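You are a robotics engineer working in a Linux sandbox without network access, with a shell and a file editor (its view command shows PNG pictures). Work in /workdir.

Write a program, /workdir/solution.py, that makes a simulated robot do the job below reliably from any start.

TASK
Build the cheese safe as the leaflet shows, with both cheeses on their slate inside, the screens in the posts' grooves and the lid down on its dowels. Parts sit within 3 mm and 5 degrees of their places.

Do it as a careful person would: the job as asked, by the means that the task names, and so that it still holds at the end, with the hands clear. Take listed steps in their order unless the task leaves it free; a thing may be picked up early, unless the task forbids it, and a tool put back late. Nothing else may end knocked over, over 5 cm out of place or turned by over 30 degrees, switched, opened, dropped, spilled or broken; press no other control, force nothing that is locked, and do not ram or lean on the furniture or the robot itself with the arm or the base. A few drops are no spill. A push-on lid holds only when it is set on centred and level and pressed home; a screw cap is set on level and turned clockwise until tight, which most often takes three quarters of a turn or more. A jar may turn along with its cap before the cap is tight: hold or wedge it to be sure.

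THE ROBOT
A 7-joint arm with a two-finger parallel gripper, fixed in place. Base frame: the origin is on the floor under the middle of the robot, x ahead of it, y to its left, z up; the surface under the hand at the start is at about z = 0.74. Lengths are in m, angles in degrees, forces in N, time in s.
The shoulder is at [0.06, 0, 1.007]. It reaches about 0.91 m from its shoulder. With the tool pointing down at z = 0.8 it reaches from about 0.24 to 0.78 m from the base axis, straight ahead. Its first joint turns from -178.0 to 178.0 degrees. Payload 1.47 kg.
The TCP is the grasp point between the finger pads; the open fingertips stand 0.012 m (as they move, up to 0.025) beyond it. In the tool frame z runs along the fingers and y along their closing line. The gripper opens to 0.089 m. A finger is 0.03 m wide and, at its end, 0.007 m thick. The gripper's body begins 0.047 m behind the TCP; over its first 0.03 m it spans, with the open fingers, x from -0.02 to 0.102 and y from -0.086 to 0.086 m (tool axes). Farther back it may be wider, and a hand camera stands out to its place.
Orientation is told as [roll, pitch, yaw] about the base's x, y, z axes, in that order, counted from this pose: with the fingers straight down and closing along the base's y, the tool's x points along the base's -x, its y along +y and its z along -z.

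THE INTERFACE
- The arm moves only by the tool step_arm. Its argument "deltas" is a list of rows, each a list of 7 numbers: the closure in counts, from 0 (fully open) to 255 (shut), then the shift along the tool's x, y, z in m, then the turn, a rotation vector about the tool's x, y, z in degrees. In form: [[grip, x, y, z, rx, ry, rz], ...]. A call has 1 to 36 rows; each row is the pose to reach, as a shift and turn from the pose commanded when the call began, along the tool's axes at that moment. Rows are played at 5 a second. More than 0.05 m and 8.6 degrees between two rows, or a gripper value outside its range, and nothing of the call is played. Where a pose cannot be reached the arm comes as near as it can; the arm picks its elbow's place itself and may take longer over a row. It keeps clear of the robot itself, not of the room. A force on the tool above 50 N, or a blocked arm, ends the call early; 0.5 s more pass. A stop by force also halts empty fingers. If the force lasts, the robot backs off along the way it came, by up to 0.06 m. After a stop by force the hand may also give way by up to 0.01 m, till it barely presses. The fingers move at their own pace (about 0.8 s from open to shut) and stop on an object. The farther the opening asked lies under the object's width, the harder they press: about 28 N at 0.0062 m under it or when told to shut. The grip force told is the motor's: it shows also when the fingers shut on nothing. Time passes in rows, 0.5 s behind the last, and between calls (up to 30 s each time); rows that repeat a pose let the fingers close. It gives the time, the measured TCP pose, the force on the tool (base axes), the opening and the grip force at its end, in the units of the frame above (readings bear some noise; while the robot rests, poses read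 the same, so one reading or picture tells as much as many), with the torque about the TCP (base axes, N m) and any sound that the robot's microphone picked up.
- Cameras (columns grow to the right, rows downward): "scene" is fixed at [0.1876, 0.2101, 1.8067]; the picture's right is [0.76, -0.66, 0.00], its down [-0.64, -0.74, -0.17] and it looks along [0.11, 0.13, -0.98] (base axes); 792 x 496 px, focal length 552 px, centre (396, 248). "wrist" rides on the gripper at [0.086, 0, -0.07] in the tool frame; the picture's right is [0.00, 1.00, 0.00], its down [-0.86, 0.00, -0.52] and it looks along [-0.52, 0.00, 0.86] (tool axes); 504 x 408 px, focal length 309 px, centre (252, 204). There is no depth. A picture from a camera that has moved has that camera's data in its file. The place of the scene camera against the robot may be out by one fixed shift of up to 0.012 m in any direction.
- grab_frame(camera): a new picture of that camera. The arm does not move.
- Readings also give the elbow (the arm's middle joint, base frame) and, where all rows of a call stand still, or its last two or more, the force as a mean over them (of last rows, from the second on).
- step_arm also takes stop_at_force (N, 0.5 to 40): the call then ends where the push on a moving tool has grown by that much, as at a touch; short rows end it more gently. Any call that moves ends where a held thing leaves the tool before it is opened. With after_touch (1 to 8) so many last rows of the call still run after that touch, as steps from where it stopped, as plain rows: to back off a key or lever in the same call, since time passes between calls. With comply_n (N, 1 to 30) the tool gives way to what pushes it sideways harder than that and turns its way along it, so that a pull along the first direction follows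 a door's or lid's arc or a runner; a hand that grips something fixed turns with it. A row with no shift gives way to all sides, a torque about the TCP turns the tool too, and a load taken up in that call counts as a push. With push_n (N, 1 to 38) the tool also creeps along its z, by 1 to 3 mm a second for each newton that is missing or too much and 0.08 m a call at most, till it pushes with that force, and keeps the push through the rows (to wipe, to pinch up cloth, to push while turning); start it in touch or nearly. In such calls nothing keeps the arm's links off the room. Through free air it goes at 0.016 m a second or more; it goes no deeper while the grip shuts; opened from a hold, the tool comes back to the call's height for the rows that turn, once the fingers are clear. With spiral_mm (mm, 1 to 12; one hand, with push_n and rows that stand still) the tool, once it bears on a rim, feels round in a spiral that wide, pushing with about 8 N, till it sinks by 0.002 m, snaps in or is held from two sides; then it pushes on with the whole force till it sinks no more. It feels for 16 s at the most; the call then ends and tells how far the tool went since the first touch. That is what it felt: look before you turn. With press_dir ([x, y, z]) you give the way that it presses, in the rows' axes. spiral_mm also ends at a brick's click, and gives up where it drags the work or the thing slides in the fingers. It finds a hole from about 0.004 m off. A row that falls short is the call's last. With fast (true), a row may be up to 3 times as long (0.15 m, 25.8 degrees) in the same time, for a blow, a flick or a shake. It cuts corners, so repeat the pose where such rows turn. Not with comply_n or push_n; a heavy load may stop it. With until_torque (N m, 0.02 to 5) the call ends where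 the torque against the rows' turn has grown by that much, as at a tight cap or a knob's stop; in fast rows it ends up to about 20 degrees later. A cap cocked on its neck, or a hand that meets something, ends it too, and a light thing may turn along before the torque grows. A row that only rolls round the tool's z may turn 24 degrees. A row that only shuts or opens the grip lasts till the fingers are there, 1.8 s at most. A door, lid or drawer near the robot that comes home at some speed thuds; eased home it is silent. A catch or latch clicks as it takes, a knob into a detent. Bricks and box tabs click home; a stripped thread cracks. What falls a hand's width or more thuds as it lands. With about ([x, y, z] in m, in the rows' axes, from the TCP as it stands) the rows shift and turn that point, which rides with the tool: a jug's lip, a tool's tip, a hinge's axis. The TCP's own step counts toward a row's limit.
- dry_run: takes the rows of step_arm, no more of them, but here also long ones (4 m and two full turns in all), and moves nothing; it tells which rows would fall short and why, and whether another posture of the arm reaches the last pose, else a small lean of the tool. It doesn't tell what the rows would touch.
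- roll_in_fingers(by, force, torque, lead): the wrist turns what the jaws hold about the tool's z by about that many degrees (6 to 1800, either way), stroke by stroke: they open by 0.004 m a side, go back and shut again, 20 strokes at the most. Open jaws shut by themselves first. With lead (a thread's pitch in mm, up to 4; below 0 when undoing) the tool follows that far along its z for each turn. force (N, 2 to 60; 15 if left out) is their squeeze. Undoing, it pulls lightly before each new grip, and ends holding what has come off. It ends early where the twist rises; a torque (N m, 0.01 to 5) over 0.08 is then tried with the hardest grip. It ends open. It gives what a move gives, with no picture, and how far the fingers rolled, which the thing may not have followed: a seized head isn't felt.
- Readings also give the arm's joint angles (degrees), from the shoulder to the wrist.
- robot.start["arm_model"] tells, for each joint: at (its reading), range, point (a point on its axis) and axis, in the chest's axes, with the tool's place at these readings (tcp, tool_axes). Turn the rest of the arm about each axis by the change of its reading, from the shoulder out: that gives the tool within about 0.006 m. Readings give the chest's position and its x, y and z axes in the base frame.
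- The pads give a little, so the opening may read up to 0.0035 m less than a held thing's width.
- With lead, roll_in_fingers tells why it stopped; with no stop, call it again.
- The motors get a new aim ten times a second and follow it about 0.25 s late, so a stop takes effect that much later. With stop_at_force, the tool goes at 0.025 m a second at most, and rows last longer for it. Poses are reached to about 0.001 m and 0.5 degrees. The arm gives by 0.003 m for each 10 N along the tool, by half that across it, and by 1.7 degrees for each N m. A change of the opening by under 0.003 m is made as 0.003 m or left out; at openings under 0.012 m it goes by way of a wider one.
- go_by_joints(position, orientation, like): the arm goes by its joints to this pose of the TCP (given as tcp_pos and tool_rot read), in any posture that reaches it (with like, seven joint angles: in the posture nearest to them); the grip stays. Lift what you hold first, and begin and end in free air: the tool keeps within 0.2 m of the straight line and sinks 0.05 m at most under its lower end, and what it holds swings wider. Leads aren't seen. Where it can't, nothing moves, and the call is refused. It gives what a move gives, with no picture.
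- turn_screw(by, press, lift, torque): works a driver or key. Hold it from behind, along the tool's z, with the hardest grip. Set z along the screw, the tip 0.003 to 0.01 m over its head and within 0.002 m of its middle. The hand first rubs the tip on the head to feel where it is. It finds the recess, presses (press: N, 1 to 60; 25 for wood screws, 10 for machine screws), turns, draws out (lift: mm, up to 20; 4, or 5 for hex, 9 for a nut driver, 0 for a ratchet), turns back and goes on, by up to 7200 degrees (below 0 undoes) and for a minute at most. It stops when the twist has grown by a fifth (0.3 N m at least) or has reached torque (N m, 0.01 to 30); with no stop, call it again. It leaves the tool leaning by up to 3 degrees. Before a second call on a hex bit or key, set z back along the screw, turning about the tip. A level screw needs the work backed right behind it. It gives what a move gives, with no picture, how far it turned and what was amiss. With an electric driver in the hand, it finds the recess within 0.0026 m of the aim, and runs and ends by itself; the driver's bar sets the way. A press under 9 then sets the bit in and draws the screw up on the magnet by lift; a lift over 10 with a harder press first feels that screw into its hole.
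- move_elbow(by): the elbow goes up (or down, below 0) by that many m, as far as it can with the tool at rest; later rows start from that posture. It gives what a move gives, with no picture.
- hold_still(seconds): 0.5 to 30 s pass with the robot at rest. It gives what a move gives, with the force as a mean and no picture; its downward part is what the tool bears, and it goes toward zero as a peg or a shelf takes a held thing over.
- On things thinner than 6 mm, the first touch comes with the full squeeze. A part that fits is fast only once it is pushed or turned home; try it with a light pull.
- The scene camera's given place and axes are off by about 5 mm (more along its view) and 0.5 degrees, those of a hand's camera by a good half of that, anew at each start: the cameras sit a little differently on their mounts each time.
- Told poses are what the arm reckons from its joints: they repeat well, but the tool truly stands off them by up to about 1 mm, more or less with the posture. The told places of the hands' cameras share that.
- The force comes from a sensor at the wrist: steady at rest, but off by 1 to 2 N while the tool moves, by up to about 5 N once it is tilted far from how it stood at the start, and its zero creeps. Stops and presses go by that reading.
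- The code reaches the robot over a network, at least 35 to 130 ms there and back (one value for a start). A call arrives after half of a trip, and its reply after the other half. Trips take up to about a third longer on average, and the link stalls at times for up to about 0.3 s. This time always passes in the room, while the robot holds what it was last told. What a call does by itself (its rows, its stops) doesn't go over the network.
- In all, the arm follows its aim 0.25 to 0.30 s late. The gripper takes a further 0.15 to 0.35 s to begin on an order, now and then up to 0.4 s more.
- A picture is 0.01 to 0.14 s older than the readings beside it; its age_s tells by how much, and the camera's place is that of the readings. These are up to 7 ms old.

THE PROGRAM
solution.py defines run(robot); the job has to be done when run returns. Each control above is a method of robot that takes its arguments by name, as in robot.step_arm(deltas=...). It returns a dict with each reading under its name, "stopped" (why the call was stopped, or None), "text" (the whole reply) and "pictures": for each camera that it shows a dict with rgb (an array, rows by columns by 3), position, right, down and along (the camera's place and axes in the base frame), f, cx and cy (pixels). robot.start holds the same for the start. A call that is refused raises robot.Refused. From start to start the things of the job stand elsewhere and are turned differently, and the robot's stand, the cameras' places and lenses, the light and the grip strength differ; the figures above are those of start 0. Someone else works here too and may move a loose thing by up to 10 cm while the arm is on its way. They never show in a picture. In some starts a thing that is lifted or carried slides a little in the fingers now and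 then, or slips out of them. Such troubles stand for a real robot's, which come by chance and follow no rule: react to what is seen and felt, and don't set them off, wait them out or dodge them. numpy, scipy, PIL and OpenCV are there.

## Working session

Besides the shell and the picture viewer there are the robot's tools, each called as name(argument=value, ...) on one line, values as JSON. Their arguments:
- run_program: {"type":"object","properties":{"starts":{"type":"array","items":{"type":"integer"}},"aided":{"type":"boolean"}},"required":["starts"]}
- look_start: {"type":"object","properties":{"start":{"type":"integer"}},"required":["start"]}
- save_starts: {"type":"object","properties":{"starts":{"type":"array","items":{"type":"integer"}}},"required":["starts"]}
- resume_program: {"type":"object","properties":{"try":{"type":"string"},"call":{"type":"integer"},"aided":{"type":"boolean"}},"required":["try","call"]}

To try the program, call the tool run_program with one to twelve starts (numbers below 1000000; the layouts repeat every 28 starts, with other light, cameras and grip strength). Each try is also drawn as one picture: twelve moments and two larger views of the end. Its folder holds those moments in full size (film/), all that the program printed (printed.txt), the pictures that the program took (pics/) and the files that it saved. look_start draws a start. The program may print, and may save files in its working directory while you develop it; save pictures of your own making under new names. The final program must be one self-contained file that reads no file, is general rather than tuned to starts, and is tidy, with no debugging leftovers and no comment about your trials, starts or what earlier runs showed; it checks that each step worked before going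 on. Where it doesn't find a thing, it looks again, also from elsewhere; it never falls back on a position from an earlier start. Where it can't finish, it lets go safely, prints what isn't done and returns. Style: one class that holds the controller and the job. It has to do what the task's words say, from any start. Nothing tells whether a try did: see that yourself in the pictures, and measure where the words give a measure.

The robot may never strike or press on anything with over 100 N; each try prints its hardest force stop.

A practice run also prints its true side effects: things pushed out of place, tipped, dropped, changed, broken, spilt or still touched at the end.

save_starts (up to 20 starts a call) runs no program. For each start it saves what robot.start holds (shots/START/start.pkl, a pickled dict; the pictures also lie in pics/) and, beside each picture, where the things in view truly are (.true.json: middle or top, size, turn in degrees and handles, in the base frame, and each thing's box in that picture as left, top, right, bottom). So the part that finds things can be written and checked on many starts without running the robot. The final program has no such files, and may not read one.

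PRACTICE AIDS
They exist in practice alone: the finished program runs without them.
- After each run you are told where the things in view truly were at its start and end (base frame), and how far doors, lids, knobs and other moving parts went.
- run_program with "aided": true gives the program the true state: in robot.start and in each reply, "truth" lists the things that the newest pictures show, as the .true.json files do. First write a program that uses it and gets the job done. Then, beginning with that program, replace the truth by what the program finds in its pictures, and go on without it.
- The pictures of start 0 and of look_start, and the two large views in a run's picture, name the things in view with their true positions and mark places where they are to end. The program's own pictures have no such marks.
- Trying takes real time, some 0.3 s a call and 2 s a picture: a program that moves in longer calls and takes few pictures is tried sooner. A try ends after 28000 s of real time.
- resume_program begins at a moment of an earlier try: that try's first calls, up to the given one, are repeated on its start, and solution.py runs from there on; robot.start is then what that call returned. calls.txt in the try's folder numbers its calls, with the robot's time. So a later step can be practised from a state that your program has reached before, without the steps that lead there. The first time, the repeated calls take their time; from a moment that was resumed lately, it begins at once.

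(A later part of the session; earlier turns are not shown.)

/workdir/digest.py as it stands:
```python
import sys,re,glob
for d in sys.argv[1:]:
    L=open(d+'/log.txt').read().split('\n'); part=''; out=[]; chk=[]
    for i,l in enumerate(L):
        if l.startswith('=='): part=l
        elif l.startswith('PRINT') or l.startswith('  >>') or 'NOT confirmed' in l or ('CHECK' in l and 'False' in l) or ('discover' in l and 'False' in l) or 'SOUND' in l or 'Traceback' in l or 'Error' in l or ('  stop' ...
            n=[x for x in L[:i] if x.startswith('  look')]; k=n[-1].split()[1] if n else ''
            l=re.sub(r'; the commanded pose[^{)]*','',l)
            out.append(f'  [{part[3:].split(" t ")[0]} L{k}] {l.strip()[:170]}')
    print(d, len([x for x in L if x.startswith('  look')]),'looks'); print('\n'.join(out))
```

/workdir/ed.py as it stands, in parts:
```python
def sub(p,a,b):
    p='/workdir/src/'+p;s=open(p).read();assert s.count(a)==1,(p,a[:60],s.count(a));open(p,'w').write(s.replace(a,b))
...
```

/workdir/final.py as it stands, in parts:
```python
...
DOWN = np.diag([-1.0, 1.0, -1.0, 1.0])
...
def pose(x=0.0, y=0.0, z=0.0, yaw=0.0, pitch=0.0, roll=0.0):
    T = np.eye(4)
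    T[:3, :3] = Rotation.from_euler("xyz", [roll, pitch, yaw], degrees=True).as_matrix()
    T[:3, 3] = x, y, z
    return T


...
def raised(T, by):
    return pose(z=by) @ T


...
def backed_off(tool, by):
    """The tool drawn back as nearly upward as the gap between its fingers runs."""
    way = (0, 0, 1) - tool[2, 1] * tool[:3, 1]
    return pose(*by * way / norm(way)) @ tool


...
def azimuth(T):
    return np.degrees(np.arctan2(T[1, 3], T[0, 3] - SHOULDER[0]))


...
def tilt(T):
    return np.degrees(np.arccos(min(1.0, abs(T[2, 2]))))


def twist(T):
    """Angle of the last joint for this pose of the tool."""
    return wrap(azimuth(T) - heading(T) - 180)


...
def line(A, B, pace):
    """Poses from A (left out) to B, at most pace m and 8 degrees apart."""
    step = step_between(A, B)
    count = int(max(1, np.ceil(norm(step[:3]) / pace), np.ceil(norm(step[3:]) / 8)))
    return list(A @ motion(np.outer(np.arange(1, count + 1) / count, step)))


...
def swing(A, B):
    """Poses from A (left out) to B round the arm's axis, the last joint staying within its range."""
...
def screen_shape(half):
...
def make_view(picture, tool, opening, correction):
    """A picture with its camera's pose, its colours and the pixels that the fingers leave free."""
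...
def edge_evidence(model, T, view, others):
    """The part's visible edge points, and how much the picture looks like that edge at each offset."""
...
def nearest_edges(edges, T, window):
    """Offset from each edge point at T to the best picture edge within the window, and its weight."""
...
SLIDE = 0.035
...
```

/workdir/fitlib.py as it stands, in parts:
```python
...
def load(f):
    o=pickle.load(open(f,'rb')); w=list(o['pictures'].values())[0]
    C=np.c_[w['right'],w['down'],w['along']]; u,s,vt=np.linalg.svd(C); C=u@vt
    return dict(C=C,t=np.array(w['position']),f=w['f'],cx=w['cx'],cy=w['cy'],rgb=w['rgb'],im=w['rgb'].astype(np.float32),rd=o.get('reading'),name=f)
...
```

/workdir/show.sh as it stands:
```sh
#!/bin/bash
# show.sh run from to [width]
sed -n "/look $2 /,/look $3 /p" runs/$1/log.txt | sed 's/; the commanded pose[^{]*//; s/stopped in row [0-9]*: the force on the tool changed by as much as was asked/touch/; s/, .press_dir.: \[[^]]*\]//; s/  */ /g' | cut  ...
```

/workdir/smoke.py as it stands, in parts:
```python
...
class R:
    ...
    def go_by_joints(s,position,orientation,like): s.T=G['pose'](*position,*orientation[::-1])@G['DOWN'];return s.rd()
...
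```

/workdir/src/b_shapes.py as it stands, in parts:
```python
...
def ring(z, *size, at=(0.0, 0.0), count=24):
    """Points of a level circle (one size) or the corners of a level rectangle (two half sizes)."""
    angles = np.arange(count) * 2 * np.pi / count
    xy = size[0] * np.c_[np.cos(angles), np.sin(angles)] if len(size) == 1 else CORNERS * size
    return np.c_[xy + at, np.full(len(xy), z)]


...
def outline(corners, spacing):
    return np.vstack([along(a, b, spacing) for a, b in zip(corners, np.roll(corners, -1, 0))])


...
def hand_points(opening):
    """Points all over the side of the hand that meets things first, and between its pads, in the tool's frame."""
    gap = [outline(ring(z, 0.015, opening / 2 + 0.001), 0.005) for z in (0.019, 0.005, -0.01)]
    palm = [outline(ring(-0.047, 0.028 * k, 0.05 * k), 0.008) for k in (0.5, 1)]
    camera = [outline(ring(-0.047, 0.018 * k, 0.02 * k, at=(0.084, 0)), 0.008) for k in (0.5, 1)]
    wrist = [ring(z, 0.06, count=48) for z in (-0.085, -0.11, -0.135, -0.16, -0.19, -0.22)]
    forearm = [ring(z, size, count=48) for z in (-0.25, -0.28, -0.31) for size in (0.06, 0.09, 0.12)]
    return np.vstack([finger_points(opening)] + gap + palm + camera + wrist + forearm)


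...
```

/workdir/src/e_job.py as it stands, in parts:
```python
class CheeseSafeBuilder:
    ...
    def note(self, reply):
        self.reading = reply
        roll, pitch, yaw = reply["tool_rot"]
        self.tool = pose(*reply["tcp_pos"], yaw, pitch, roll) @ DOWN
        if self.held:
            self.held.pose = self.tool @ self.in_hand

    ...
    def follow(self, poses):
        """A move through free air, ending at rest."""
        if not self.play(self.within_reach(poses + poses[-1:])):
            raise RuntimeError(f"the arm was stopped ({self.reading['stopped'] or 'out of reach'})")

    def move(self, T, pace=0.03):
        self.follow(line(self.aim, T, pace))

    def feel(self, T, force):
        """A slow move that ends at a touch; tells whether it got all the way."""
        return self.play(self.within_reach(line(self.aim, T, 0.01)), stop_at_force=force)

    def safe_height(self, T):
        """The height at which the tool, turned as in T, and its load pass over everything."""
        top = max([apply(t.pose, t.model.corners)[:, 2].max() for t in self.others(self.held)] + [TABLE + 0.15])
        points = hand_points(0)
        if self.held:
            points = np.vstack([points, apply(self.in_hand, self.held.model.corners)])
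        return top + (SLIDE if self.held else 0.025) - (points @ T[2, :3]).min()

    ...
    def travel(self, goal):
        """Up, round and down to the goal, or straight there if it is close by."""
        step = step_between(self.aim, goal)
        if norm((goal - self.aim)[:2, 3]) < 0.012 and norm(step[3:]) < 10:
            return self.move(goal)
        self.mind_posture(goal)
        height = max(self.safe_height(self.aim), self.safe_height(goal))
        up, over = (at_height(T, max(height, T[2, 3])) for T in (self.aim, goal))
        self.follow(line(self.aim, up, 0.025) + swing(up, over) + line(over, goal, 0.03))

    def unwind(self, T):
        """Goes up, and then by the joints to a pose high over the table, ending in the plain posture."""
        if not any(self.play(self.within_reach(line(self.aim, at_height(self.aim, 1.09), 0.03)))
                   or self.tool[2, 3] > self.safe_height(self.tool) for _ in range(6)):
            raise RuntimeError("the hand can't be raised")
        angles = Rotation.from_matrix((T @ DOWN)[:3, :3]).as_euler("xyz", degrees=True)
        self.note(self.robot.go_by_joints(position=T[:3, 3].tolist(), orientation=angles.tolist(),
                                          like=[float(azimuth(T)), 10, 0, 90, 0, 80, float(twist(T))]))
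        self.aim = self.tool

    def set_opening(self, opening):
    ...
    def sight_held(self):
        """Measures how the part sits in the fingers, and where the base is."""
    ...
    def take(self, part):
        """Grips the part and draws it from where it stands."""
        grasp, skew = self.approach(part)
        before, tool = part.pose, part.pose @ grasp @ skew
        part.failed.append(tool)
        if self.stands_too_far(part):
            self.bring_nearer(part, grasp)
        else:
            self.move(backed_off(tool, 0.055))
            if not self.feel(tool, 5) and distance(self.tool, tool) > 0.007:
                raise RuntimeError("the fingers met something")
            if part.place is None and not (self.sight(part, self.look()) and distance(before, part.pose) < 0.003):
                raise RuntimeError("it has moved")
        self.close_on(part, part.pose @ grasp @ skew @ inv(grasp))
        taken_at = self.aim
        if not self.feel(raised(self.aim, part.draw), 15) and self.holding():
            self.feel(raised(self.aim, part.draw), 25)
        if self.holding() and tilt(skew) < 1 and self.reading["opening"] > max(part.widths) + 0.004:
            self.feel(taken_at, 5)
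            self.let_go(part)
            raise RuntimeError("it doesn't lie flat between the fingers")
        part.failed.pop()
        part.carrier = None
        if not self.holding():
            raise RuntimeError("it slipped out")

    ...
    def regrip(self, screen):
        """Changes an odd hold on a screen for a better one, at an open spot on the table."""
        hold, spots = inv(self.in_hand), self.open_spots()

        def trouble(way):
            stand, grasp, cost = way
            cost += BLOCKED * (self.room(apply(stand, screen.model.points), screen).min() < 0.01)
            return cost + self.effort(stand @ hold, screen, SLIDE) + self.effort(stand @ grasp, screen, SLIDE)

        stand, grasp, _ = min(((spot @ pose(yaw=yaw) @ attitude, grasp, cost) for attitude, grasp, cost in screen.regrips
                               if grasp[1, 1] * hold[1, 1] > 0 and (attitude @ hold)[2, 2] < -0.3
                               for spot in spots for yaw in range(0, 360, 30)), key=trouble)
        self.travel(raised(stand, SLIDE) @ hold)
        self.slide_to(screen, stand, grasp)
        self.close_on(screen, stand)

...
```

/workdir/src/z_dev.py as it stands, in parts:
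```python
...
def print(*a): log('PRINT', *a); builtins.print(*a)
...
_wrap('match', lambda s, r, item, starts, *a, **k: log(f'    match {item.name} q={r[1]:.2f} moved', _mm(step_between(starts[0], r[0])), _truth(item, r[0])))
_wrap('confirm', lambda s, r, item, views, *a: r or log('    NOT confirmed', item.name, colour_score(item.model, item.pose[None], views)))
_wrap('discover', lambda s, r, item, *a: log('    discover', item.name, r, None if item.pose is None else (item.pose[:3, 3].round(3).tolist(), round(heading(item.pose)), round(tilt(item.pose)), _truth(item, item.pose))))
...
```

View /workdir/runs/042_start63/film/09_420s.png

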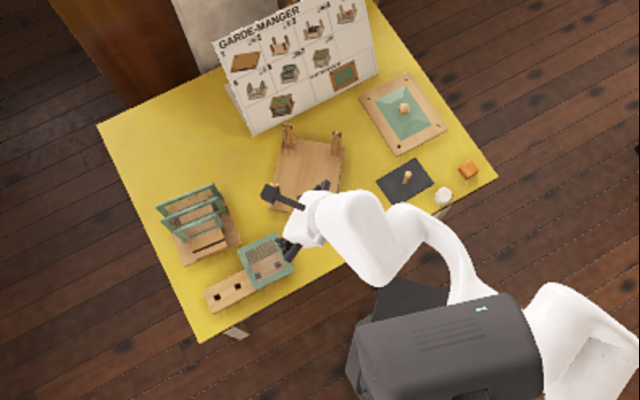

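```bash
cd /workdir && ./show.sh 042_start63 67 71 170 | grep -v "q=0.[0-5]"
```

```text
 look 67 call 244 t=553.0 z=1.089 r=0.570 tw=-93 tilt=0 J3=5 open=0.0889 gf=0.1
 look 68 call 247 t=560.5 z=1.088 r=0.570 tw=93 tilt=0 J3=-25 open=0.0889 gf=0.1
 match short screen q=0.82 moved [ -1.5 -9.2 1.3 -31. 0.9 -1.9] | vs truth [-0.5 0.1 -0.5] yaw 0.1 tilt 90
 match short screen q=0.85 moved [-0.5 -0. 0. -0. 0.3 0.1] | vs truth [-0.6 0.2 -0.5] yaw 0.2 tilt 90
 match short screen q=0.82 moved [ -0.9 -5.8 0.9 -31. 0.8 -1.5] | vs truth [-0.5 0.1 -0.5] yaw 0.1 tilt 90
 match short screen q=0.83 moved [-0. -0. 0. -0. 0. -0.] | vs truth [-0.5 0.1 -0.5] yaw 0.1 tilt 90
 match short screen q=0.80 moved [ -2.4 -8.8 -1. -31. 0.2 -0.8] | vs truth [-0.4 -0.1 -0.5] yaw -0.0 tilt 90
 match short screen q=0.82 moved [-0.6 -0. -0. -0. 0.4 0.1] | vs truth [-0.5 0.1 -0.5] yaw 0.1 tilt 90
 match short screen q=0.97 moved [ -2. -1.3 2.6 -0.1 0.3 -60.3] | vs truth [-0.8 0.4 0.6] yaw -0.3 tilt 90
 match short screen q=0.97 moved [ 0. -0. 0. 0. -0. -0.] | vs truth [-0.8 0.4 0.6] yaw -0.3 tilt 90
 discover short screen True ([0.27, 0.476, 0.793], -54, 90, '| vs truth [-0.8 0.4 0.6] yaw -0.3 tilt 90')
 grasp at [60. 0. 85.] tilt 90 skew 0 lean 30 effort 0.94 seat 107.42 stretch 0.632
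 look 69 call 251 t=581.6 z=0.906 r=0.621 tw=-58 tilt=24 J3=1 open=0.022 gf=0.1
 match short screen q=0.83 moved [ 0.2 0.4 0.8 0.2 -0.1 -0. ] | vs truth [-1.1 1.2 0.6] yaw -0.1 tilt 90
 grip 0.0000 -> 0.0059 27.5 F [-0.1, -0.3, -0.7]
 >> regrip short screen
 stop touch{'stop_at_force': 3} short [-0.4 -0.1 8.4 0.1 0. 0.1] F [-0.2, 0.0, 0.0] open 0.0059 t 598.3 call 258
 grip 0.0130 -> 0.0129 0.2 F [0.0, 0.0, -0.5]
 grip 0.0000 -> 0.0059 27.1 F [0.3, 0.2, -0.6]
 look 70 call 262 t=603.4 z=0.845 r=0.429 tw=13 tilt=45 J3=-11 open=0.0059 gf=27.1
 match short screen q=0.88 moved [-0.1 -0.1 -0.3 0.1 0.3 -0.1] | vs truth [-0.3 -0.2 0.2] yaw -0.9 tilt 90
 match short screen q=0.81 moved [ 1.9 -0. 1.2 0.1 0.5 -0.1] | vs truth [ 0.5 1.2 -1.6] yaw -0.9 tilt 90
 match base q=0.89 moved [ 0.3 -0.1 0. 0. 0. 0.1] | vs truth [0.3 0.5 0. ] yaw -0.2 tilt 0
 HELD short screen True [ 41.2 0.5 -26. ] tilt 45.6 foot z 0.0579 T [0.05, 0.0, 0.02]
 >> regrip short screen
 unwind [ 82. -3. -11. 148. -140.] -> [ 50. -31. 16. 131. 13.]
 grip 0.0130 -> 0.0129 0.1 F [-0.4, 0.0, -0.7]
 grip 0.0000 -> 0.0 22.9 F [-0.3, 0.3, -1.0]
PRINT short screen: the fingers didn't get it; trying again
 STATE 269
 let go; in base [-166.8 -108. 113.3]
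 grip 0.0220 -> 0.022 0.2 F [0.0, -0.1, -0.7]
 look 71 call 274 t=627.4 z=1.110 r=0.531 tw=0 tilt=28 J3=22 open=0.022 gf=0.1
```

```bash
cd /workdir && cp -r src src_v4 && python - <<'E'
from ed import *
f='src/b_shapes.py'
sub(f,'''    """Points all over the side of the hand that meets things first, and between its pads, in the tool's frame."""''','''    """Points all over the hand and its camera, and between its pads, in the tool's frame."""''')
sub(f,'''    camera = [outline(ring(-0.047, 0.018 * k, 0.02 * k, at=(0.084, 0)), 0.008) for k in (0.5, 1)]
''','''    camera = [outline(ring(z, 0.018 * k, 0.02 * k, at=(0.084, 0)), 0.008)
              for z, k in ((-0.047, 0.5), (-0.047, 1), (-0.062, 1), (-0.077, 1), (-0.092, 1))]
''')
sub(f,'''    palm = [outline(ring(-0.047, 0.028 * k, 0.05 * k), 0.008) for k in (0.5, 1)]''','''    palm = [outline(ring(z, 0.028 * k, 0.05 * k), 0.008) for z, k in ((-0.047, 0.5), (-0.047, 1), (-0.066, 1))]''')
f='src/e_job.py'
sub(f,'''    def safe_height(self, T):''','''    def edge_in(self, T):
        """A move among the things; by feel if the hand leans so far that its body goes among them too."""
        if tilt(T) < 35:
            self.move(T)
        elif not self.feel(T, 8):
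            raise RuntimeError("the hand met something")

    def safe_height(self, T):''')
sub(f,'''            return self.move(goal)
''','''            return self.edge_in(goal)
''')
sub(f,'''        self.follow(line(self.aim, up, 0.025) + swing(up, over) + line(over, goal, 0.03))
''','''        self.follow(line(self.aim, up, 0.025) + swing(up, over))
        if goal[2, 3] < height:
            self.edge_in(goal)
''')
sub(f,'''        self.note(self.robot.go_by_joints(position=T[:3, 3].tolist(), orientation=angles.tolist(),
                                          like=[float(azimuth(T)), 10, 0, 90, 0, 80, float(twist(T))]))
        self.aim = self.tool
''','''        plain = [float(azimuth(T)), 10, 0, 90, 0, 80, float(twist(T))]
        for _ in range(2):
            try:
                self.note(self.robot.go_by_joints(position=T[:3, 3].tolist(), orientation=angles.tolist(), like=plain))
                self.aim = self.tool
                return
            except self.robot.Refused:
                self.follow(swing(self.aim, T))
''')
sub(f,'''            self.move(backed_off(tool, 0.055))
''','''            self.edge_in(backed_off(tool, 0.055))
''')
sub(f,'''        self.travel(raised(stand, SLIDE) @ hold)
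''','''        self.travel(raised(stand, SLIDE) @ hold)
        self.sight_held()
''')
E
./build.sh && python smoke.py 16
```

```text
1462 final.py
post: it isn't seen in the fingers; trying again
smoke ok 17Traceback (most recent call last):
  File "<stdin>", line 3, in <module>
  File "/workdir/ed.py", line 2, in sub
    p='/workdir/src/'+p;s=open(p).read();assert s.count(a)==1,(p,a[:60],s.count(a));open(p,'w').write(s.replace(a,b))
                          ~~~~^^^
FileNotFoundError: [Errno 2] No such file or directory: '/workdir/src/src/b_shapes.py'
```

```bash
cd /workdir && python - <<'E'
from ed import *
f='b_shapes.py'
sub(f,'''    """Points all over the side of the hand that meets things first, and between its pads, in the tool's frame."""''','''    """Points all over the hand and its camera, and between its pads, in the tool's frame."""''')
sub(f,'''    camera = [outline(ring(-0.047, 0.018 * k, 0.02 * k, at=(0.084, 0)), 0.008) for k in (0.5, 1)]
''','''    camera = [outline(ring(z, 0.018 * k, 0.02 * k, at=(0.084, 0)), 0.008)
              for z, k in ((-0.047, 0.5), (-0.047, 1), (-0.062, 1), (-0.077, 1), (-0.092, 1))]
''')
sub(f,'''    palm = [outline(ring(-0.047, 0.028 * k, 0.05 * k), 0.008) for k in (0.5, 1)]''','''    palm = [outline(ring(z, 0.028 * k, 0.05 * k), 0.008) for z, k in ((-0.047, 0.5), (-0.047, 1), (-0.066, 1))]''')
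f='e_job.py'
sub(f,'''    def safe_height(self, T):''','''    def edge_in(self, T):
        """A move among the things; by feel if the hand leans so far that its body goes among them too."""
        if tilt(T) < 35:
            self.move(T)
        elif not self.feel(T, 8):
            raise RuntimeError("the hand met something")

    def safe_height(self, T):''')
sub(f,'''            return self.move(goal)
''','''            return self.edge_in(goal)
''')
sub(f,'''        self.follow(line(self.aim, up, 0.025) + swing(up, over) + line(over, goal, 0.03))
''','''        self.follow(line(self.aim, up, 0.025) + swing(up, over))
        if goal[2, 3] < height:
            self.edge_in(goal)
''')
sub(f,'''        self.note(self.robot.go_by_joints(position=T[:3, 3].tolist(), orientation=angles.tolist(),
                                          like=[float(azimuth(T)), 10, 0, 90, 0, 80, float(twist(T))]))
        self.aim = self.tool
''','''        plain = [float(azimuth(T)), 10, 0, 90, 0, 80, float(twist(T))]
        for _ in range(2):
            try:
                self.note(self.robot.go_by_joints(position=T[:3, 3].tolist(), orientation=angles.tolist(), like=plain))
                self.aim = self.tool
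                return
            except self.robot.Refused:
                self.follow(swing(self.aim, T))
''')
sub(f,'''            self.move(backed_off(tool, 0.055))
''','''            self.edge_in(backed_off(tool, 0.055))
''')
sub(f,'''        self.travel(raised(stand, SLIDE) @ hold)
''','''        self.travel(raised(stand, SLIDE) @ hold)
        self.sight_held()
''')
E
./build.sh && python smoke.py 16
```

```text
1478 final.py
post: it isn't seen in the fingers; trying again
smoke ok 17
```

run_program(starts=[61,59], aided=true)

```text
start 61: the program crashed; ended at 449 s after 251 calls; force stops 0; side effects: safe long is still touched; picture: runs/043_start61/film.png
truly, at the start (base frame, m): cheese safe base middle [0.486, 0.437, 0.75], turned -89.0 degrees; grooved post middle [0.099, 0.559, 0.818], turned -33.0 degrees; grooved post middle [0.147, 0.527, 0.818], turned -33.0 degrees; grooved post middle [0.196, 0.495, 0.818], turned -33.0 degrees; grooved post middle [0.244, 0.463, 0.818], turned -33.0 degrees; short screen middle [0.269, 0.622, 0.805], turned -22.0 degrees; short screen middle [0.284, 0.659, 0.805], turned -22.0 degrees; long screen middle [0.299, 0.696, 0.805], turned -22.0 degrees; long screen middle [0.314, 0.733, 0.805], turned -22.0 degrees; cheese slate middle [0.553, 0.125, 0.775], turned -111.0 degrees; round cheese middle [0.416, 0.248, 0.755], turned 22.0 degrees; square cheese middle [0.668, 0.062, 0.753], turned 47.0 degrees; cheese safe lid middle [0.724, 0.232, 0.762], turned -40.0 degrees
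truly, at the end (base frame, m): cheese safe base middle [0.486, 0.437, 0.75], turned -89.0 degrees; grooved post middle [0.422, 0.351, 0.818], turned -90.0 degrees; grooved post middle [0.552, 0.352, 0.818], turned -179.0 degrees; grooved post middle [0.42, 0.521, 0.818], turned -89.0 degrees; grooved post middle [0.55, 0.522, 0.818], turned 91.0 degrees; short screen middle [0.485, 0.522, 0.817], turned 0.0 degrees; short screen middle [0.487, 0.351, 0.817], turned 1.0 degrees; long screen middle [0.301, 0.7, 0.834], turned -22.0 degrees; long screen middle [0.316, 0.736, 0.805], turned -22.0 degrees; cheese slate middle [0.486, 0.437, 0.795], turned -89.0 degrees; round cheese middle [0.485, 0.476, 0.781], turned 116.0 degrees; square cheese middle [0.487, 0.398, 0.779], turned 91.0 degrees; cheese safe lid middle [0.724, 0.232, 0.762], turned -40.0 degrees; screen holder middle [0.293, 0.68, 0.754], turned -22.0 degrees; post holder middle [0.172, 0.511, 0.75], turned -33.0 degrees
Traceback (most recent call last):
  File "solution.py", line 1538, in run
    try: CheeseSafeBuilder(robot).run()
         ~~~~~~~~~~~~~~~~~~~~~~~~~~~~^^
  File "solution.py", line 1466, in run
    self.build(step)
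    ~~~~~~~~~~^^^^^^
  File "solution.py", line 1449, in build
    if not self.install(part) or part is step[-1]:
           ~~~~~~~~~~~~^^^^^^
  File "solution.py", line 1501, in g
    r = f(self, *a, **k)
  File "solution.py", line 1410, in install
    self.attempt(part)
    ~~~~~~~~~~~~^^^^^^
  File "solution.py", line 1380, in attempt
    self.take(part)
    ~~~~~~~~~^^^^^^
  File "solution.py", line 1173, in take
    self.bring_nearer(part, grasp)
    ~~~~~~~~~~~~~~~~~^^^^^^^^^^^^^
  File "solution.py", line 1501, in g
    r = f(self, *a, **k)
  File "solution.py", line 1226, in bring_nearer
    self.confirm(self.rack, [self.look()], shifts=np.arange(-0.028, 0.03, 0.007))
    ~~~~~~~~~~~~^^^^^^^^^^^^^^^^^^^^^^^^^^^^^^^^^^^^^^^^^^^^^^^^^^^^^^^^^^^^^^^^^
  File "solution.py", line 1502, in g
    if after: after(self, r, *a, **k)
              ~~~~~^^^^^^^^^^^^^^^^^^
TypeError: <lambda>() got an unexpected keyword argument 'shifts'

start 59: the program ran to its end; ended at 727 s after 371 calls; force stops 0; side effects: none; picture: runs/043_start59/film.png
truly, at the start (base frame, m): cheese safe base middle [0.363, 0.437, 0.75], turned -108.0 degrees; grooved post middle [-0.001, 0.61, 0.818], turned -57.0 degrees; grooved post middle [0.031, 0.562, 0.818], turned -57.0 degrees; grooved post middle [0.062, 0.513, 0.818], turned -57.0 degrees; grooved post middle [0.094, 0.464, 0.818], turned -57.0 degrees; short screen middle [0.2, 0.617, 0.805], turned -44.0 degrees; short screen middle [0.228, 0.646, 0.805], turned -44.0 degrees; long screen middle [0.256, 0.675, 0.805], turned -44.0 degrees; long screen middle [0.284, 0.703, 0.805], turned -44.0 degrees; cheese slate middle [0.408, 0.133, 0.775], turned -58.0 degrees; round cheese middle [0.184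, 0.304, 0.755], turned 130.0 degrees; square cheese middle [0.479, 0.011, 0.753], turned -21.0 degrees; cheese safe lid middle [0.592, 0.193, 0.762], turned -48.0 degrees
truly, at the end (base frame, m): cheese safe base middle [0.363, 0.438, 0.75], turned -108.0 degrees; grooved post middle [0.275, 0.377, 0.818], turned -18.0 degrees; grooved post middle [0.399, 0.336, 0.818], turned -108.0 degrees; grooved post middle [0.342, 0.61, 0.767], turned 12.0 degrees; grooved post middle [0.454, 0.56, 0.772], turned 167.0 degrees; short screen middle [0.395, 0.564, 0.764], turned -18.0 degrees; short screen middle [0.336, 0.357, 0.817], turned 162.0 degrees; long screen middle [0.424, 0.417, 0.817], turned 72.0 degrees; long screen middle [0.3, 0.448, 0.838], turned -17.0 degrees; cheese slate middle [0.363, 0.438, 0.795], turned 72.0 degrees; round cheese middle [0.375, 0.473, 0.781], turned -149.0 degrees; square cheese middle [0.351, 0.399, 0.779], turned -18.0 degrees; cheese safe lid middle [0.592, 0.193, 0.762], turned -48.0 degrees; cheese safe leaflet middle [0.536, 0.686, 0.873], turned -53.0 degrees
slate: it has moved; trying again
Stopped: the long screen is nowhere to be seen.
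Not in place: long screen, lid
```

```bash
cd /workdir && sed -i "s/_wrap('confirm', lambda s, r, item, views, \*a: /_wrap('confirm', lambda s, r, item, views, *a, **k: /" src/z_dev.py && python digest.py runs/043_start59 | grep -v "confirmed base"; grep -n "^==" runs/043_start59/log.txt
```

```text
runs/043_start59 110 looks
  [post L27] CHECK 1 post False [-1.1  0.3 -1.7 -0.2 -0.3  0.1]
  [slate L42] NOT confirmed slate [0.3]
  [slate L42] PRINT slate: it has moved; trying again
  [slate L43] >> find slate
  [long screen L85] >> work_in long screen
  [long screen L86] stop None {'push_n': 16, 'spiral_mm': 3, 'press_dir': [-0.33545156975025503, -0.019728962730517274, 0.9418508440202555]} short [ 0.5  0.9 -0.9  0.2 -0.6  0.2] F [0.5, 2.2
  [long screen L87] CHECK 1 long screen False [ 0.3  0.9  0.8 -0.3  0.   0. ]
  [long screen L90] CHECK 3 long screen False [-1.2  2.2  0.3 -0.3  0.3  0.4]
  [long screen L90] >> find long screen
  [long screen L93] discover long screen False ([0.304, 0.459, 0.76], -107, 0, '| vs truth [  4.1  10.5 -21. ] yaw -0.3 tilt 90')
  [long screen L100] discover long screen False ([0.304, 0.459, 0.76], -107, 0, '| vs truth [  4.1  10.5 -21. ] yaw -0.3 tilt 90')
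  [long screen L110] discover long screen False ([0.413, 0.423, 0.763], 72, 7, '| vs truth [-4.7  4.4  1.9] yaw 0.2 tilt 0')
  [long screen L110] PRINT Stopped: the long screen is nowhere to be seen.
  [long screen L110] PRINT Not in place: long screen, lid
30:== post t 42.1 call 23
63:== post t 106.3 call 45
97:== post t 139.9 call 65
143:== post t 194.9 call 96
195:== slate t 249.2 call 126
250:== round cheese t 333.5 call 175
272:== square cheese t 364.2 call 195
320:== short screen t 412.8 call 227
343:== short screen t 447.2 call 247
366:== long screen t 484.5 call 267
394:== long screen t 518.9 call 288
```

View /workdir/runs/043_start59/film.png

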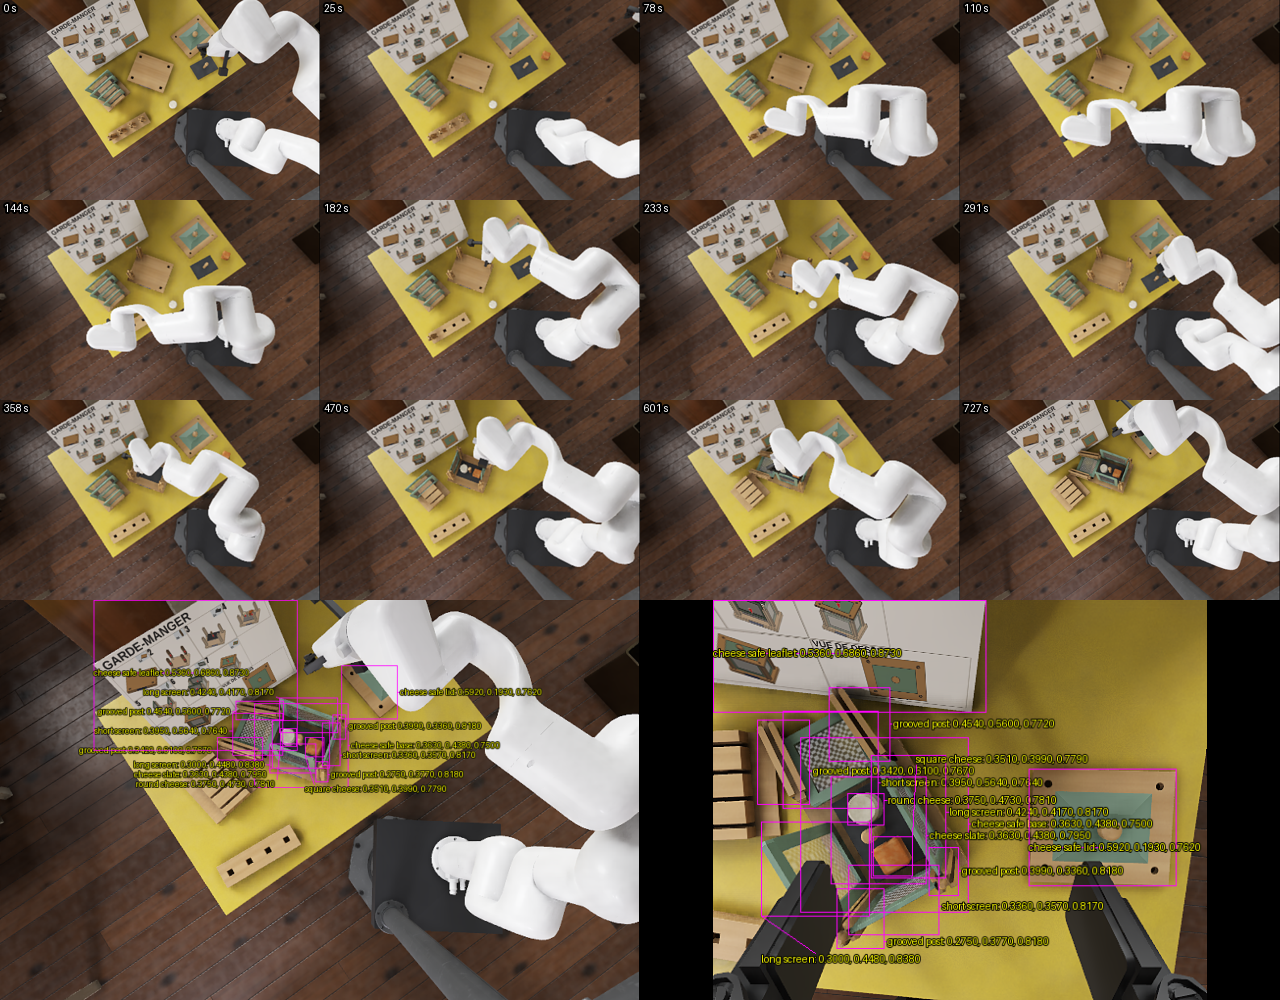

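```bash
cd /workdir && ./show.sh 043_start59 77 91 190; python mont.py 2>&1 | head -3; cat mont.py
```

```text
 look 77 call 267 t=484.5 z=0.931 r=0.453 tw=70 tilt=1 J3=3 open=0.0221 gf=0.0
 match base q=0.91 moved [ 0.1 0.3 0. 0. 0. -0. ] | vs truth [1. 1.5 0. ] yaw 0.2 tilt 0
 match short screen q=0.87 moved [ 0.6 0.4 -0.4 -0.1 0.6 -0.1] | vs truth [ 0.7 1.4 -0.7] yaw 0.2 tilt 0
 CHECK 1 short screen True [ 0.6 0.4 -0.4 -0.1 0.6 -0.1]
== long screen t 484.5 call 267
 grasp at [ 0. 0. 102.] tilt 0 skew 0 lean 0 effort 0.43 seat 0.02 stretch 0.634
 look 78 call 270 t=489.9 z=0.920 r=0.704 tw=118 tilt=1 J3=8 open=0.0221 gf=0.0
 match screen rack q=0.84 moved [ 0.2 -0.1 1.1 0. 0. 0.1] | vs truth [0.6 1.2 1.1] yaw -0.2 tilt 0
 match long screen q=0.83 moved [-0.7 -0.8 0.3 -0.2 0. -0.1] | vs truth [-0.7 0.8 -0.1] yaw -0.3 tilt 0
 grip 0.0000 -> 0.0056 26.8 F [0.1, -0.5, 0.1]
 look 79 call 278 t=504.7 z=1.014 r=0.556 tw=-23 tilt=0 J3=18 open=0.0056 gf=26.3
 match long screen q=0.86 moved [ 2.4 -0.1 -0.1 0. -0.3 0. ] | vs truth [0.3 1.7 5.8] yaw 0.2 tilt 0
 match long screen q=0.76 moved [ 2.2 0.1 -1.4 0. -0.7 -0.1] | vs truth [-0.1 1.1 0.4] yaw 0.1 tilt 0
 match base q=0.94 moved [ 1. -0.1 0. 0. 0. -0. ] | vs truth [0.6 0.6 0. ] yaw 0.2 tilt 0
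 HELD long screen True [ -1.8 -0.2 -102.4] tilt 0.3 foot z 0.1721 T [0.05, -0.03, 0.01]
 look 80 call 281 t=507.1 z=0.995 r=0.554 tw=-23 tilt=0 J3=18 open=0.0056 gf=26.7
 match long screen q=0.89 moved [-0.2 0.2 -0. 0. -0. 0.1] | vs truth [0.5 1.5 4.9] yaw 0.3 tilt 0
 match long screen q=0.88 moved [-0.3 0.2 1.1 0. -0.2 0.1] | vs truth [0.4 1.2 2.1] yaw 0.3 tilt 0
 match base q=0.94 moved [-1.1 -0. 0. 0. 0. 0.1] | vs truth [0.9 1.7 0. ] yaw 0.3 tilt 0
 HELD long screen True [ -1.7 -0.4 -102.4] tilt 0.3 foot z 0.1523 T [0.05, -0.04, 0.0]
 look 81 call 283 t=508.2 z=0.995 r=0.556 tw=-23 tilt=0 J3=18 open=0.0056 gf=27.0
 match long screen q=0.88 moved [ 0.3 -0.2 -0.1 0. -0. -0. ] | vs truth [0.6 2.1 5.1] yaw 0.3 tilt 0
 match long screen q=0.83 moved [ 0. 0. -0.7 0. -0.1 -0.2] | vs truth [0.3 1.8 0.5] yaw 0.1 tilt 0
 match base q=0.91 moved [ 0.2 0.3 0. 0. 0. -0.1] | vs truth [1.1 1.4 0. ] yaw 0.2 tilt 0
 HELD long screen True [ -2. -0.3 -102.5] tilt 0.4 foot z 0.1524 T [0.05, -0.05, 0.01]
 stop touch{'stop_at_force': 10} short [-1.2 -0.4 23.3 0.1 -0.3 0.1] F [-0.4, -0.9, 1.1] open 0.0056 t 515.9 call 285
 let go; in base [-1.8 65.6 25.3]
 grip 0.0220 -> 0.0221 0.0 F [0.1, -0.3, 0.1]
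 look 82 call 288 t=518.9 z=0.937 r=0.555 tw=-23 tilt=0 J3=18 open=0.0221 gf=0.0
 match base q=0.93 moved [-0.5 -0.2 0. 0. 0. 0.1] | vs truth [1. 2. 0.] yaw 0.3 tilt 0
 match long screen q=0.92 moved [-0.2 -0.4 0.2 -0.5 -0.5 0.1] | vs truth [ 0.7 0.6 -0.2] yaw 0.4 tilt 0
 CHECK 1 long screen True [-0.2 -0.4 0.2 -0.5 -0.5 0.1]
== long screen t 518.9 call 288
 grasp at [ 0. 0. 102.] tilt 12 skew 0 lean 12 effort 2.67 seat 0.01 stretch 0.647
 look 83 call 291 t=524.6 z=0.919 r=0.739 tw=-64 tilt=14 J3=30 open=0.0221 gf=0.0
 match screen rack q=0.86 moved [-0.3 -0.3 0.1 0. 0. -0.2] | vs truth [-0.3 1.4 0.1] yaw -0.4 tilt 0
 match long screen q=0.79 moved [ 0.4 -1.3 0. -0.5 -0. 0.2] | vs truth [-0.5 0.3 -0.3] yaw -0.2 tilt 0
 grip 0.0000 -> 0.0056 27.2 F [-0.3, -0.3, 0.1]
 look 84 call 300 t=539.6 z=1.015 r=0.520 tw=-10 tilt=13 J3=8 open=0.0056 gf=26.8
 match long screen q=0.58 moved [ 0.1 0. -0. -0. -0.1 -0.2] | vs truth [-1.3 -0. 5.8] yaw 0.2 tilt 1
 match long screen q=0.54 moved [-0.3 0.2 -0.4 -0. 0. -0. ] | vs truth [-1.1 0.2 1.5] yaw 0.3 tilt 1
 match long screen q=0.88 moved [-48.9 0.1 8.6 0.1 30.1 0.6] | vs truth [-2. -2.5 3. ] yaw 0.3 tilt 1
 match base q=0.88 moved [ 0.2 -0.6 0. 0. 0. 0. ] | vs truth [0.4 1.9 0. ] yaw 0.3 tilt 0
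 HELD long screen True [ 32. -1.8 -100.9] tilt 18.7 foot z 0.1697 T [0.03, -0.07, 0.01]
 look 85 call 303 t=542.3 z=0.999 r=0.516 tw=-10 tilt=19 J3=8 open=0.0056 gf=26.7
 match long screen q=0.86 moved [ 0. -0.3 0. 0. 0. 0. ] | vs truth [-1.7 -2.4 3.4] yaw 0.5 tilt 6
 match long screen q=0.80 moved [-0.6 -0.3 2.5 0. 0.2 0.1] | vs truth [-1.5 -2. 2. ] yaw 0.5 tilt 6
 match base q=0.92 moved [-0.3 -0.1 0. 0. 0. -0. ] | vs truth [0.4 2.2 0. ] yaw 0.2 tilt 0
 HELD long screen True [ 32. -2.1 -100.8] tilt 18.7 foot z 0.1528 T [0.04, -0.07, 0.01]
 stop touch{'stop_at_force': 10} short [-9.8 -1. 28. 0.1 -0.9 0.1] F [-1.3, -2.7, 1.2] open 0.0056 t 549.6 call 305
 >> work_in long screen
 look 86 call 306 t=549.6 z=0.877 r=0.517 tw=-10 tilt=20 J3=9 open=0.0056 gf=27.0
 match long screen q=0.23 moved [ 0. 1. 0. -0.2 0. -0.6] | vs truth [ -9.7 -28.9 -26.6] yaw -1.3 tilt 60
 match long screen q=0.22 moved [ 0.2 1. 0.7 -0.2 0. -0.7] | vs truth [ -9.8 -29.2 -29.9] yaw -1.4 tilt 60
 match long screen q=0.33 moved [-74.6 0.9 34.8 0.1 52.2 0.7] | vs truth [ -6.7 -19.5 -25.3] yaw -0.7 tilt 60
 match base q=0.44 moved [-0. -0.3 0. 0. 0. -0. ] | vs truth [0.1 1.3 0. ] yaw 0.2 tilt 0
 NOT confirmed base [0.53]
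 HELD long screen False [ 32. -2.1 -100.8] tilt 18.7 foot z 0.0317 T [0.22, -0.13, 0.01]
 stop None {'push_n': 16, 'spiral_mm': 3} short [ 0.5 0.9 -0.9 0.2 -0.6 0.2] F [0.5, 2.2, 6.5] open 0.0056 t 567.8 call 307
 t: 567.8 tcp_pos: [0.3006, 0.4569, 0.8764] tool_rot: [1.5, 20.2, -107.5] force: [0.5, 2.2, 6.5] mean force: [-0.73, -1.28, 7.47] wrist_torque: [0.61, -0.24, 0.01] opening: 0.0056 gripper_fo
 stop touch{'stop_at_force': 10} short [-9.7 -1. 27.2 -0.1 -1.4 0.6] F [-0.6, -1.0, 1.3] open 0.0056 t 569.0 call 308
 let go; in base [ -2.3 -64.3 31. ]
 grip 0.0220 -> 0.0221 0.1 F [-0.3, -0.6, 0.3]
 look 87 call 311 t=572.2 z=0.946 r=0.517 tw=-10 tilt=20 J3=11 open=0.0221 gf=0.0
 match base q=0.61 moved [-0.1 -0. 0. 0. 0. 0.1] | vs truth [0.4 1.3 0. ] yaw 0.4 tilt 0
 match long screen q=0.49 moved [ 0.3 0.9 0.8 -0.3 0. 0. ] | vs truth [ 1.5 10.3 -20.5] yaw -0.6 tilt 90
 CHECK 1 long screen False [ 0.3 0.9 0.8 -0.3 0. 0. ]
 look 88 call 313 t=575.2 z=1.110 r=0.494 tw=0 tilt=28 J3=9 open=0.0888 gf=0.0
 look 89 call 315 t=579.2 z=0.980 r=0.527 tw=-93 tilt=0 J3=9 open=0.0888 gf=0.0
 look 90 call 318 t=586.4 z=0.980 r=0.526 tw=93 tilt=0 J3=-12 open=0.0888 gf=0.1
 match base q=0.91 moved [ 0.7 0.2 0. 0. 0. -0.1] | vs truth [0.3 0.6 0. ] yaw 0.3 tilt 0
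 match long screen q=0.45 moved [-1.2 2.2 0.3 -0.3 0.3 0.4] | vs truth [ 4.1 10.5 -21. ] yaw -0.3 tilt 90
 CHECK 3 long screen False [-1.2 2.2 0.3 -0.3 0.3 0.4]
 >> find long screen
 look 91 call 320 t=590.7 z=1.110 r=0.480 tw=-0 tilt=28 J3=-12 open=0.0888 gf=0.1
Traceback (most recent call last):
  File "/workdir/mont.py", line 3, in <module>
    out,cols,sc=sys.argv[1],int(sys.argv[2]),float(sys.argv[3])
import sys,cv2,numpy as np,os
# mont.py out cols scale files
out,cols,sc=sys.argv[1],int(sys.argv[2]),float(sys.argv[3])
ims=[]
for f in sys.argv[4:]:
    im=cv2.imread(f); im=cv2.resize(im,None,fx=sc,fy=sc,interpolation=cv2.INTER_CUBIC if sc>1 else cv2.INTER_AREA)
    cv2.putText(im,os.path.basename(f)[:-4],(5,18),0,0.6,(0,255,0),2); ims.append(im)
h=max(i.shape[0] for i in ims); w=max(i.shape[1] for i in ims)
ims=[cv2.copyMakeBorder(i,0,h-i.shape[0],0,w-i.shape[1],0) for i in ims]
while len(ims)%cols: ims.append(ims[0]*0)
cv2.imwrite(out,np.vstack([np.hstack(ims[i:i+cols]) for i in range(0,len(ims),cols)]),[cv2.IMWRITE_JPEG_QUALITY,92])
```

```bash
cd /workdir && python mont.py /tmp/m.jpg 3 1.0 runs/043_start59/L0{79,83,84,85,86,87}.png; cat w5.py
```

```text
from w1 import *
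C=[('028_start13',38),('025_start3',56),('025_start23',61),('027_start40',70),('029_start15',76),('029_start15',122),('029_start40',111),('029_start40',140),('029_start40',145)]
if len(sys.argv)>1: C=[(a.split(':')[0],int(a.split(':')[1])) for a in sys.argv[1:]]
for r,n in C:
    d='runs/'+r
    name,ns=min(cases(d),key=lambda c:abs(c[1][0]-n))
    b,it,vs=setup(d,name,ns);t0=time.time()
    b.things=[t for t in b.things if t is it or t.pose[2,3]<0.89]
    ok=b.discover(it,vs,it.pose);e,t=err(b,it,it.pose,vs);print(r,name,ns,ok,e,'tilt',round(tilt(it.pose)),t['tilt'],f'{time.time()-t0:.0f}s');t0=time.time()
    b.aim=b.tool=vs[-1].tool
    try:
        g,k=b.choose_grasp(it);T=it.pose@g@k
        print('   grasp',(g[:3,3]*1000).round(),f'tilt {tilt(g):.0f} skew {tilt(k):.0f} lean {tilt(T):.0f} effort {b.effort(T,it,.01):.1f} room {b.room(apply(T,hand_points(it.opening)),it).min()*1000:.1f} back {b.room(apply(backed_off(T,.07),hand_points(it.opening)),it).min()*1000:.1f} seat {b.best_seat(it,g)[0]:.1f}',b.stands_too_far(it),f'{time.time()-t0:.0f}s')
    except LookupError as e: print('  ',e,f'{time.time()-t0:.0f}s')
```

View /tmp/m.jpg

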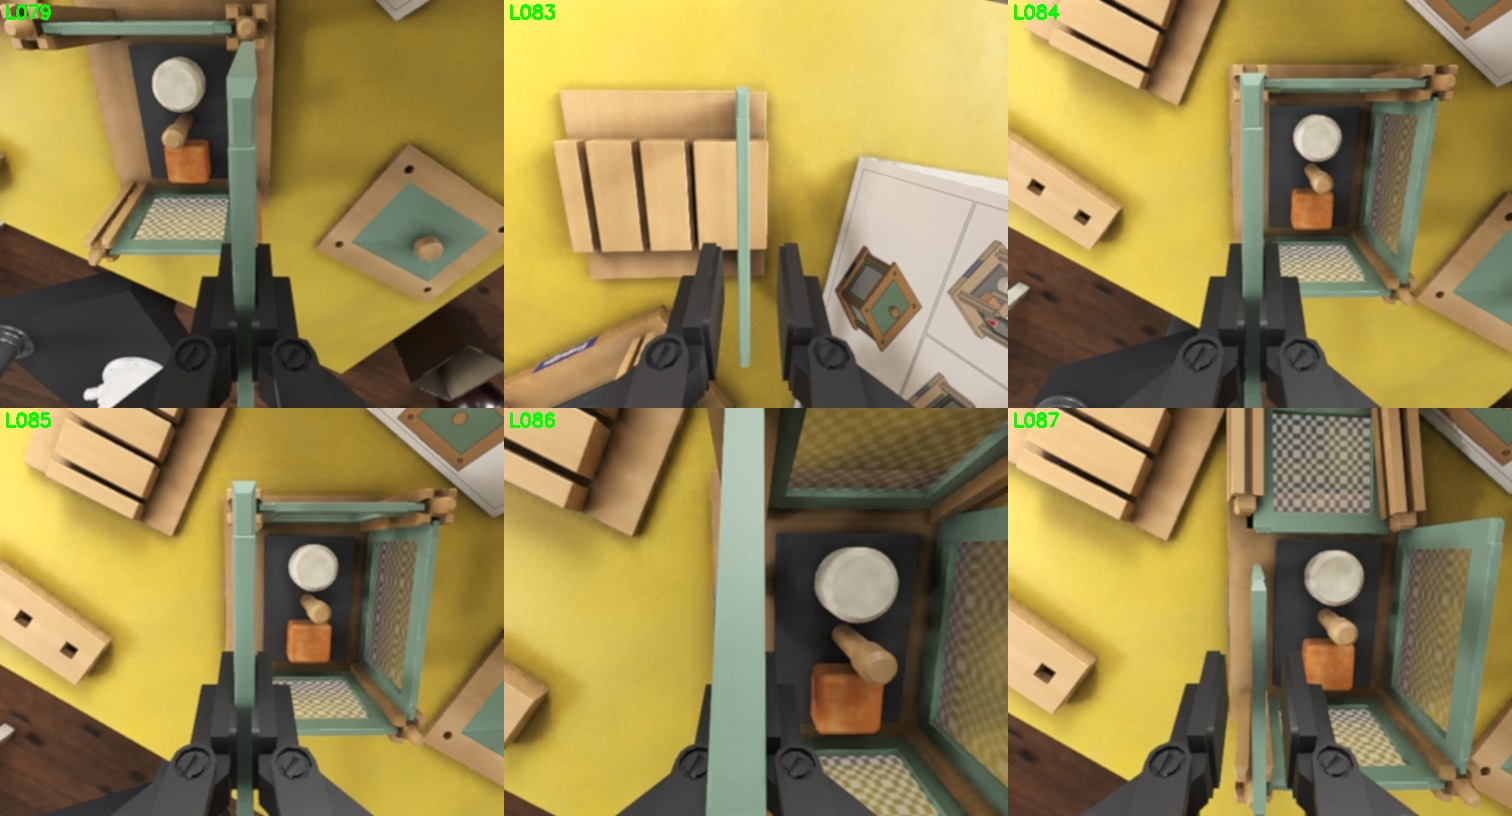

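```bash
cd /workdir && cat w1.py | head -40; python - <<'E'
import pickle,numpy as np,cv2
from final import *
np.set_printoptions(precision=2,suppress=True,linewidth=200)
d=pickle.load(open('runs/043_start59/L084.pkl','rb')); d2=pickle.load(open('runs/043_start59/L085.pkl','rb'))
def tool(d):
    r=d['reading']; roll,pitch,yaw=r['tool_rot']; return pose(*r['tcp_pos'],yaw,pitch,roll)@DOWN
im=cv2.imread('runs/043_start59/L084.png')
pic=dict(d['pictures']['wrist'],rgb=im[...,::-1].copy())
v=make_view(pic,tool(d),0.0056,d['corr'])
m=screen_shape(0.078)
A=d['things'][13][1]; B=tool(d)@inv(tool(d2))@d2['things'][13][1]
print([t for t in d['truth'] if t['name']=='long screen'])
outs=[]
for T in (None,A,B):
    S=5; x0,x1,y0,y1=205,285,55,265
    o=cv2.resize(im[y0:y1,x0:x1],None,fx=S,fy=S,interpolation=cv2.INTER_CUBIC)
    if T is not None:
        e=edge_evidence(m,T,v,[])
        for p,r in zip(e.pixels,e.rim): cv2.circle(o,(int((p[0]-x0+.5)*S),int((p[1]-y0+.5)*S)),1,(0,0,255) if r else (255,0,0),-1)
        g,w=nearest_edges(e,T,2.); print(e.rim.sum(), np.c_[e.pixels,g,w][e.rim][::3].round(1).tolist())
    outs.append(o)
cv2.imwrite('/tmp/m.png',np.hstack(outs))
E
```

```text
"""offline: replay every find() of the given runs"""
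from rp import *
import re
def cases(d):
    Ls=open(d+'/log.txt').read().split('\n');out=[];last=None
    for i,l in enumerate(Ls):
        if l.startswith('  >> find'):
            name=l.split('find ')[1].strip()
            ns=[int(x.split()[1]) for x in Ls[i:i+12] if x.startswith('  look')][:3]
            if len(ns)==3: out.append((name,ns))
    return out
def setup(d,name,ns):
    vs=[L(d,n) for n in ns];b=builder()
    first=next(n for n in range(1,30) if all(T is not None for _,T in rec(d,n)['things']))
    restore(b,L(d,first));order=list(b.posts);b.assign_seats();restore(b,vs[0])
    centre=(vs[1].tool@pose(-0.07))
    it=min((t for t in b.things if t.name==name),key=lambda t:norm((t.pose-centre)[:2,3]))
    for p in b.parts:
        if distance(p.pose,p.home)>0.012: p.carrier=None
    return b,it,vs
def err(b,it,T,vs):
    mid=lambda i,T:apply(T,((i.model.corners.min(0)+i.model.corners.max(0))/2)[None])[0]
    ts=[t for t in truths(vs,it.name) if all(norm(mid(o,o.pose)-t['centre'])>.006 for o in b.others(it) if o.name==it.name)]
    if not ts: return None,None
    t=min(ts,key=lambda t:norm(mid(it,T)-t['centre']))
    return ((mid(it,T)-t['centre'])*1000).round(1),t
if __name__=='__main__':
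  verbose='-v' in sys.argv
  for d in runs(*[a for a in sys.argv[1:] if a[0]!='-']):
    seen=[]
    for name,ns in cases(d):
        b,it,vs=setup(d,name,ns)
        e,t=err(b,it,it.pose,vs)
        if t and any(norm(np.subtract(t['centre'],c))<.004 for c in seen): continue
        if t: seen.append(t['centre'])
        print(d[-11:],name,ns,t and (t['centre'],t['tilt'],t['yaw']),'from',e)
        t0=time.time()
        if verbose:
            for T,q in b.sightings(it,vs,it.pose):
                print(f'     q={q:.2f} col={colour_score(it.model,T[None],vs)[0]:.2f} tilt {tilt(T):.0f} low {apply(T,it.model.corners)[:,2].min():.3f}',err(b,it,T,vs)[0])
[{'name': 'long screen', 'centre': [0.425, 0.418, 0.817], 'size': [0.156, 0.006, 0.114], 'yaw': 72.0, 'tilt': 0, 'foot_top_z': [0.76, 0.874]}, {'name': 'long screen', 'centre': [0.304, 0.459, 0.963], 'size': [0.156, 0.006, 0.114], 'yaw': -108.0, 'tilt': 1, 'foot_top_z': [0.906, 1.02]}]
33 [[253.6, 79.1, 1.8, 0.1], [247.3, 79.1, -5.7, 0.0], [241.1, 79.1, 6.9, 0.0], [234.8, 79.1, 0.6, 0.2], [254.5, 138.3, 1.1, 0.4], [254.6, 88.0, 1.0, 0.5], [230.6, 122.1, -1.8, 0.2], [254.7, 226.0, 0.2, 0.7], [254.8, 171.9, 0.2, 0.7], [230.9, 172.0, -1.5, 0.3], [232.1, 226.1, -1.3, 0.3]]
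38 [[253.2, 72.3, -0.1, 0.4], [247.7, 72.3, -0.0, 0.8], [242.2, 72.3, -0.0, 0.8], [236.6, 72.3, 0.2, 0.8], [254.1, 125.4, 1.3, 0.4], [254.1, 80.1, -1.3, 0.2], [232.6, 110.6, 0.4, 0.6], [254.6, 222.7, 0.2, 0.7], [254.5, 172.1, 0.5, 0.6], [253.6, 126.9, 0.2, 0.4], [233.2, 126.9, -0.8, 0.2], [233.0, 172.2, 0.6, 0.5], [233.7, 222.9, 0.3, 0.6]]
```

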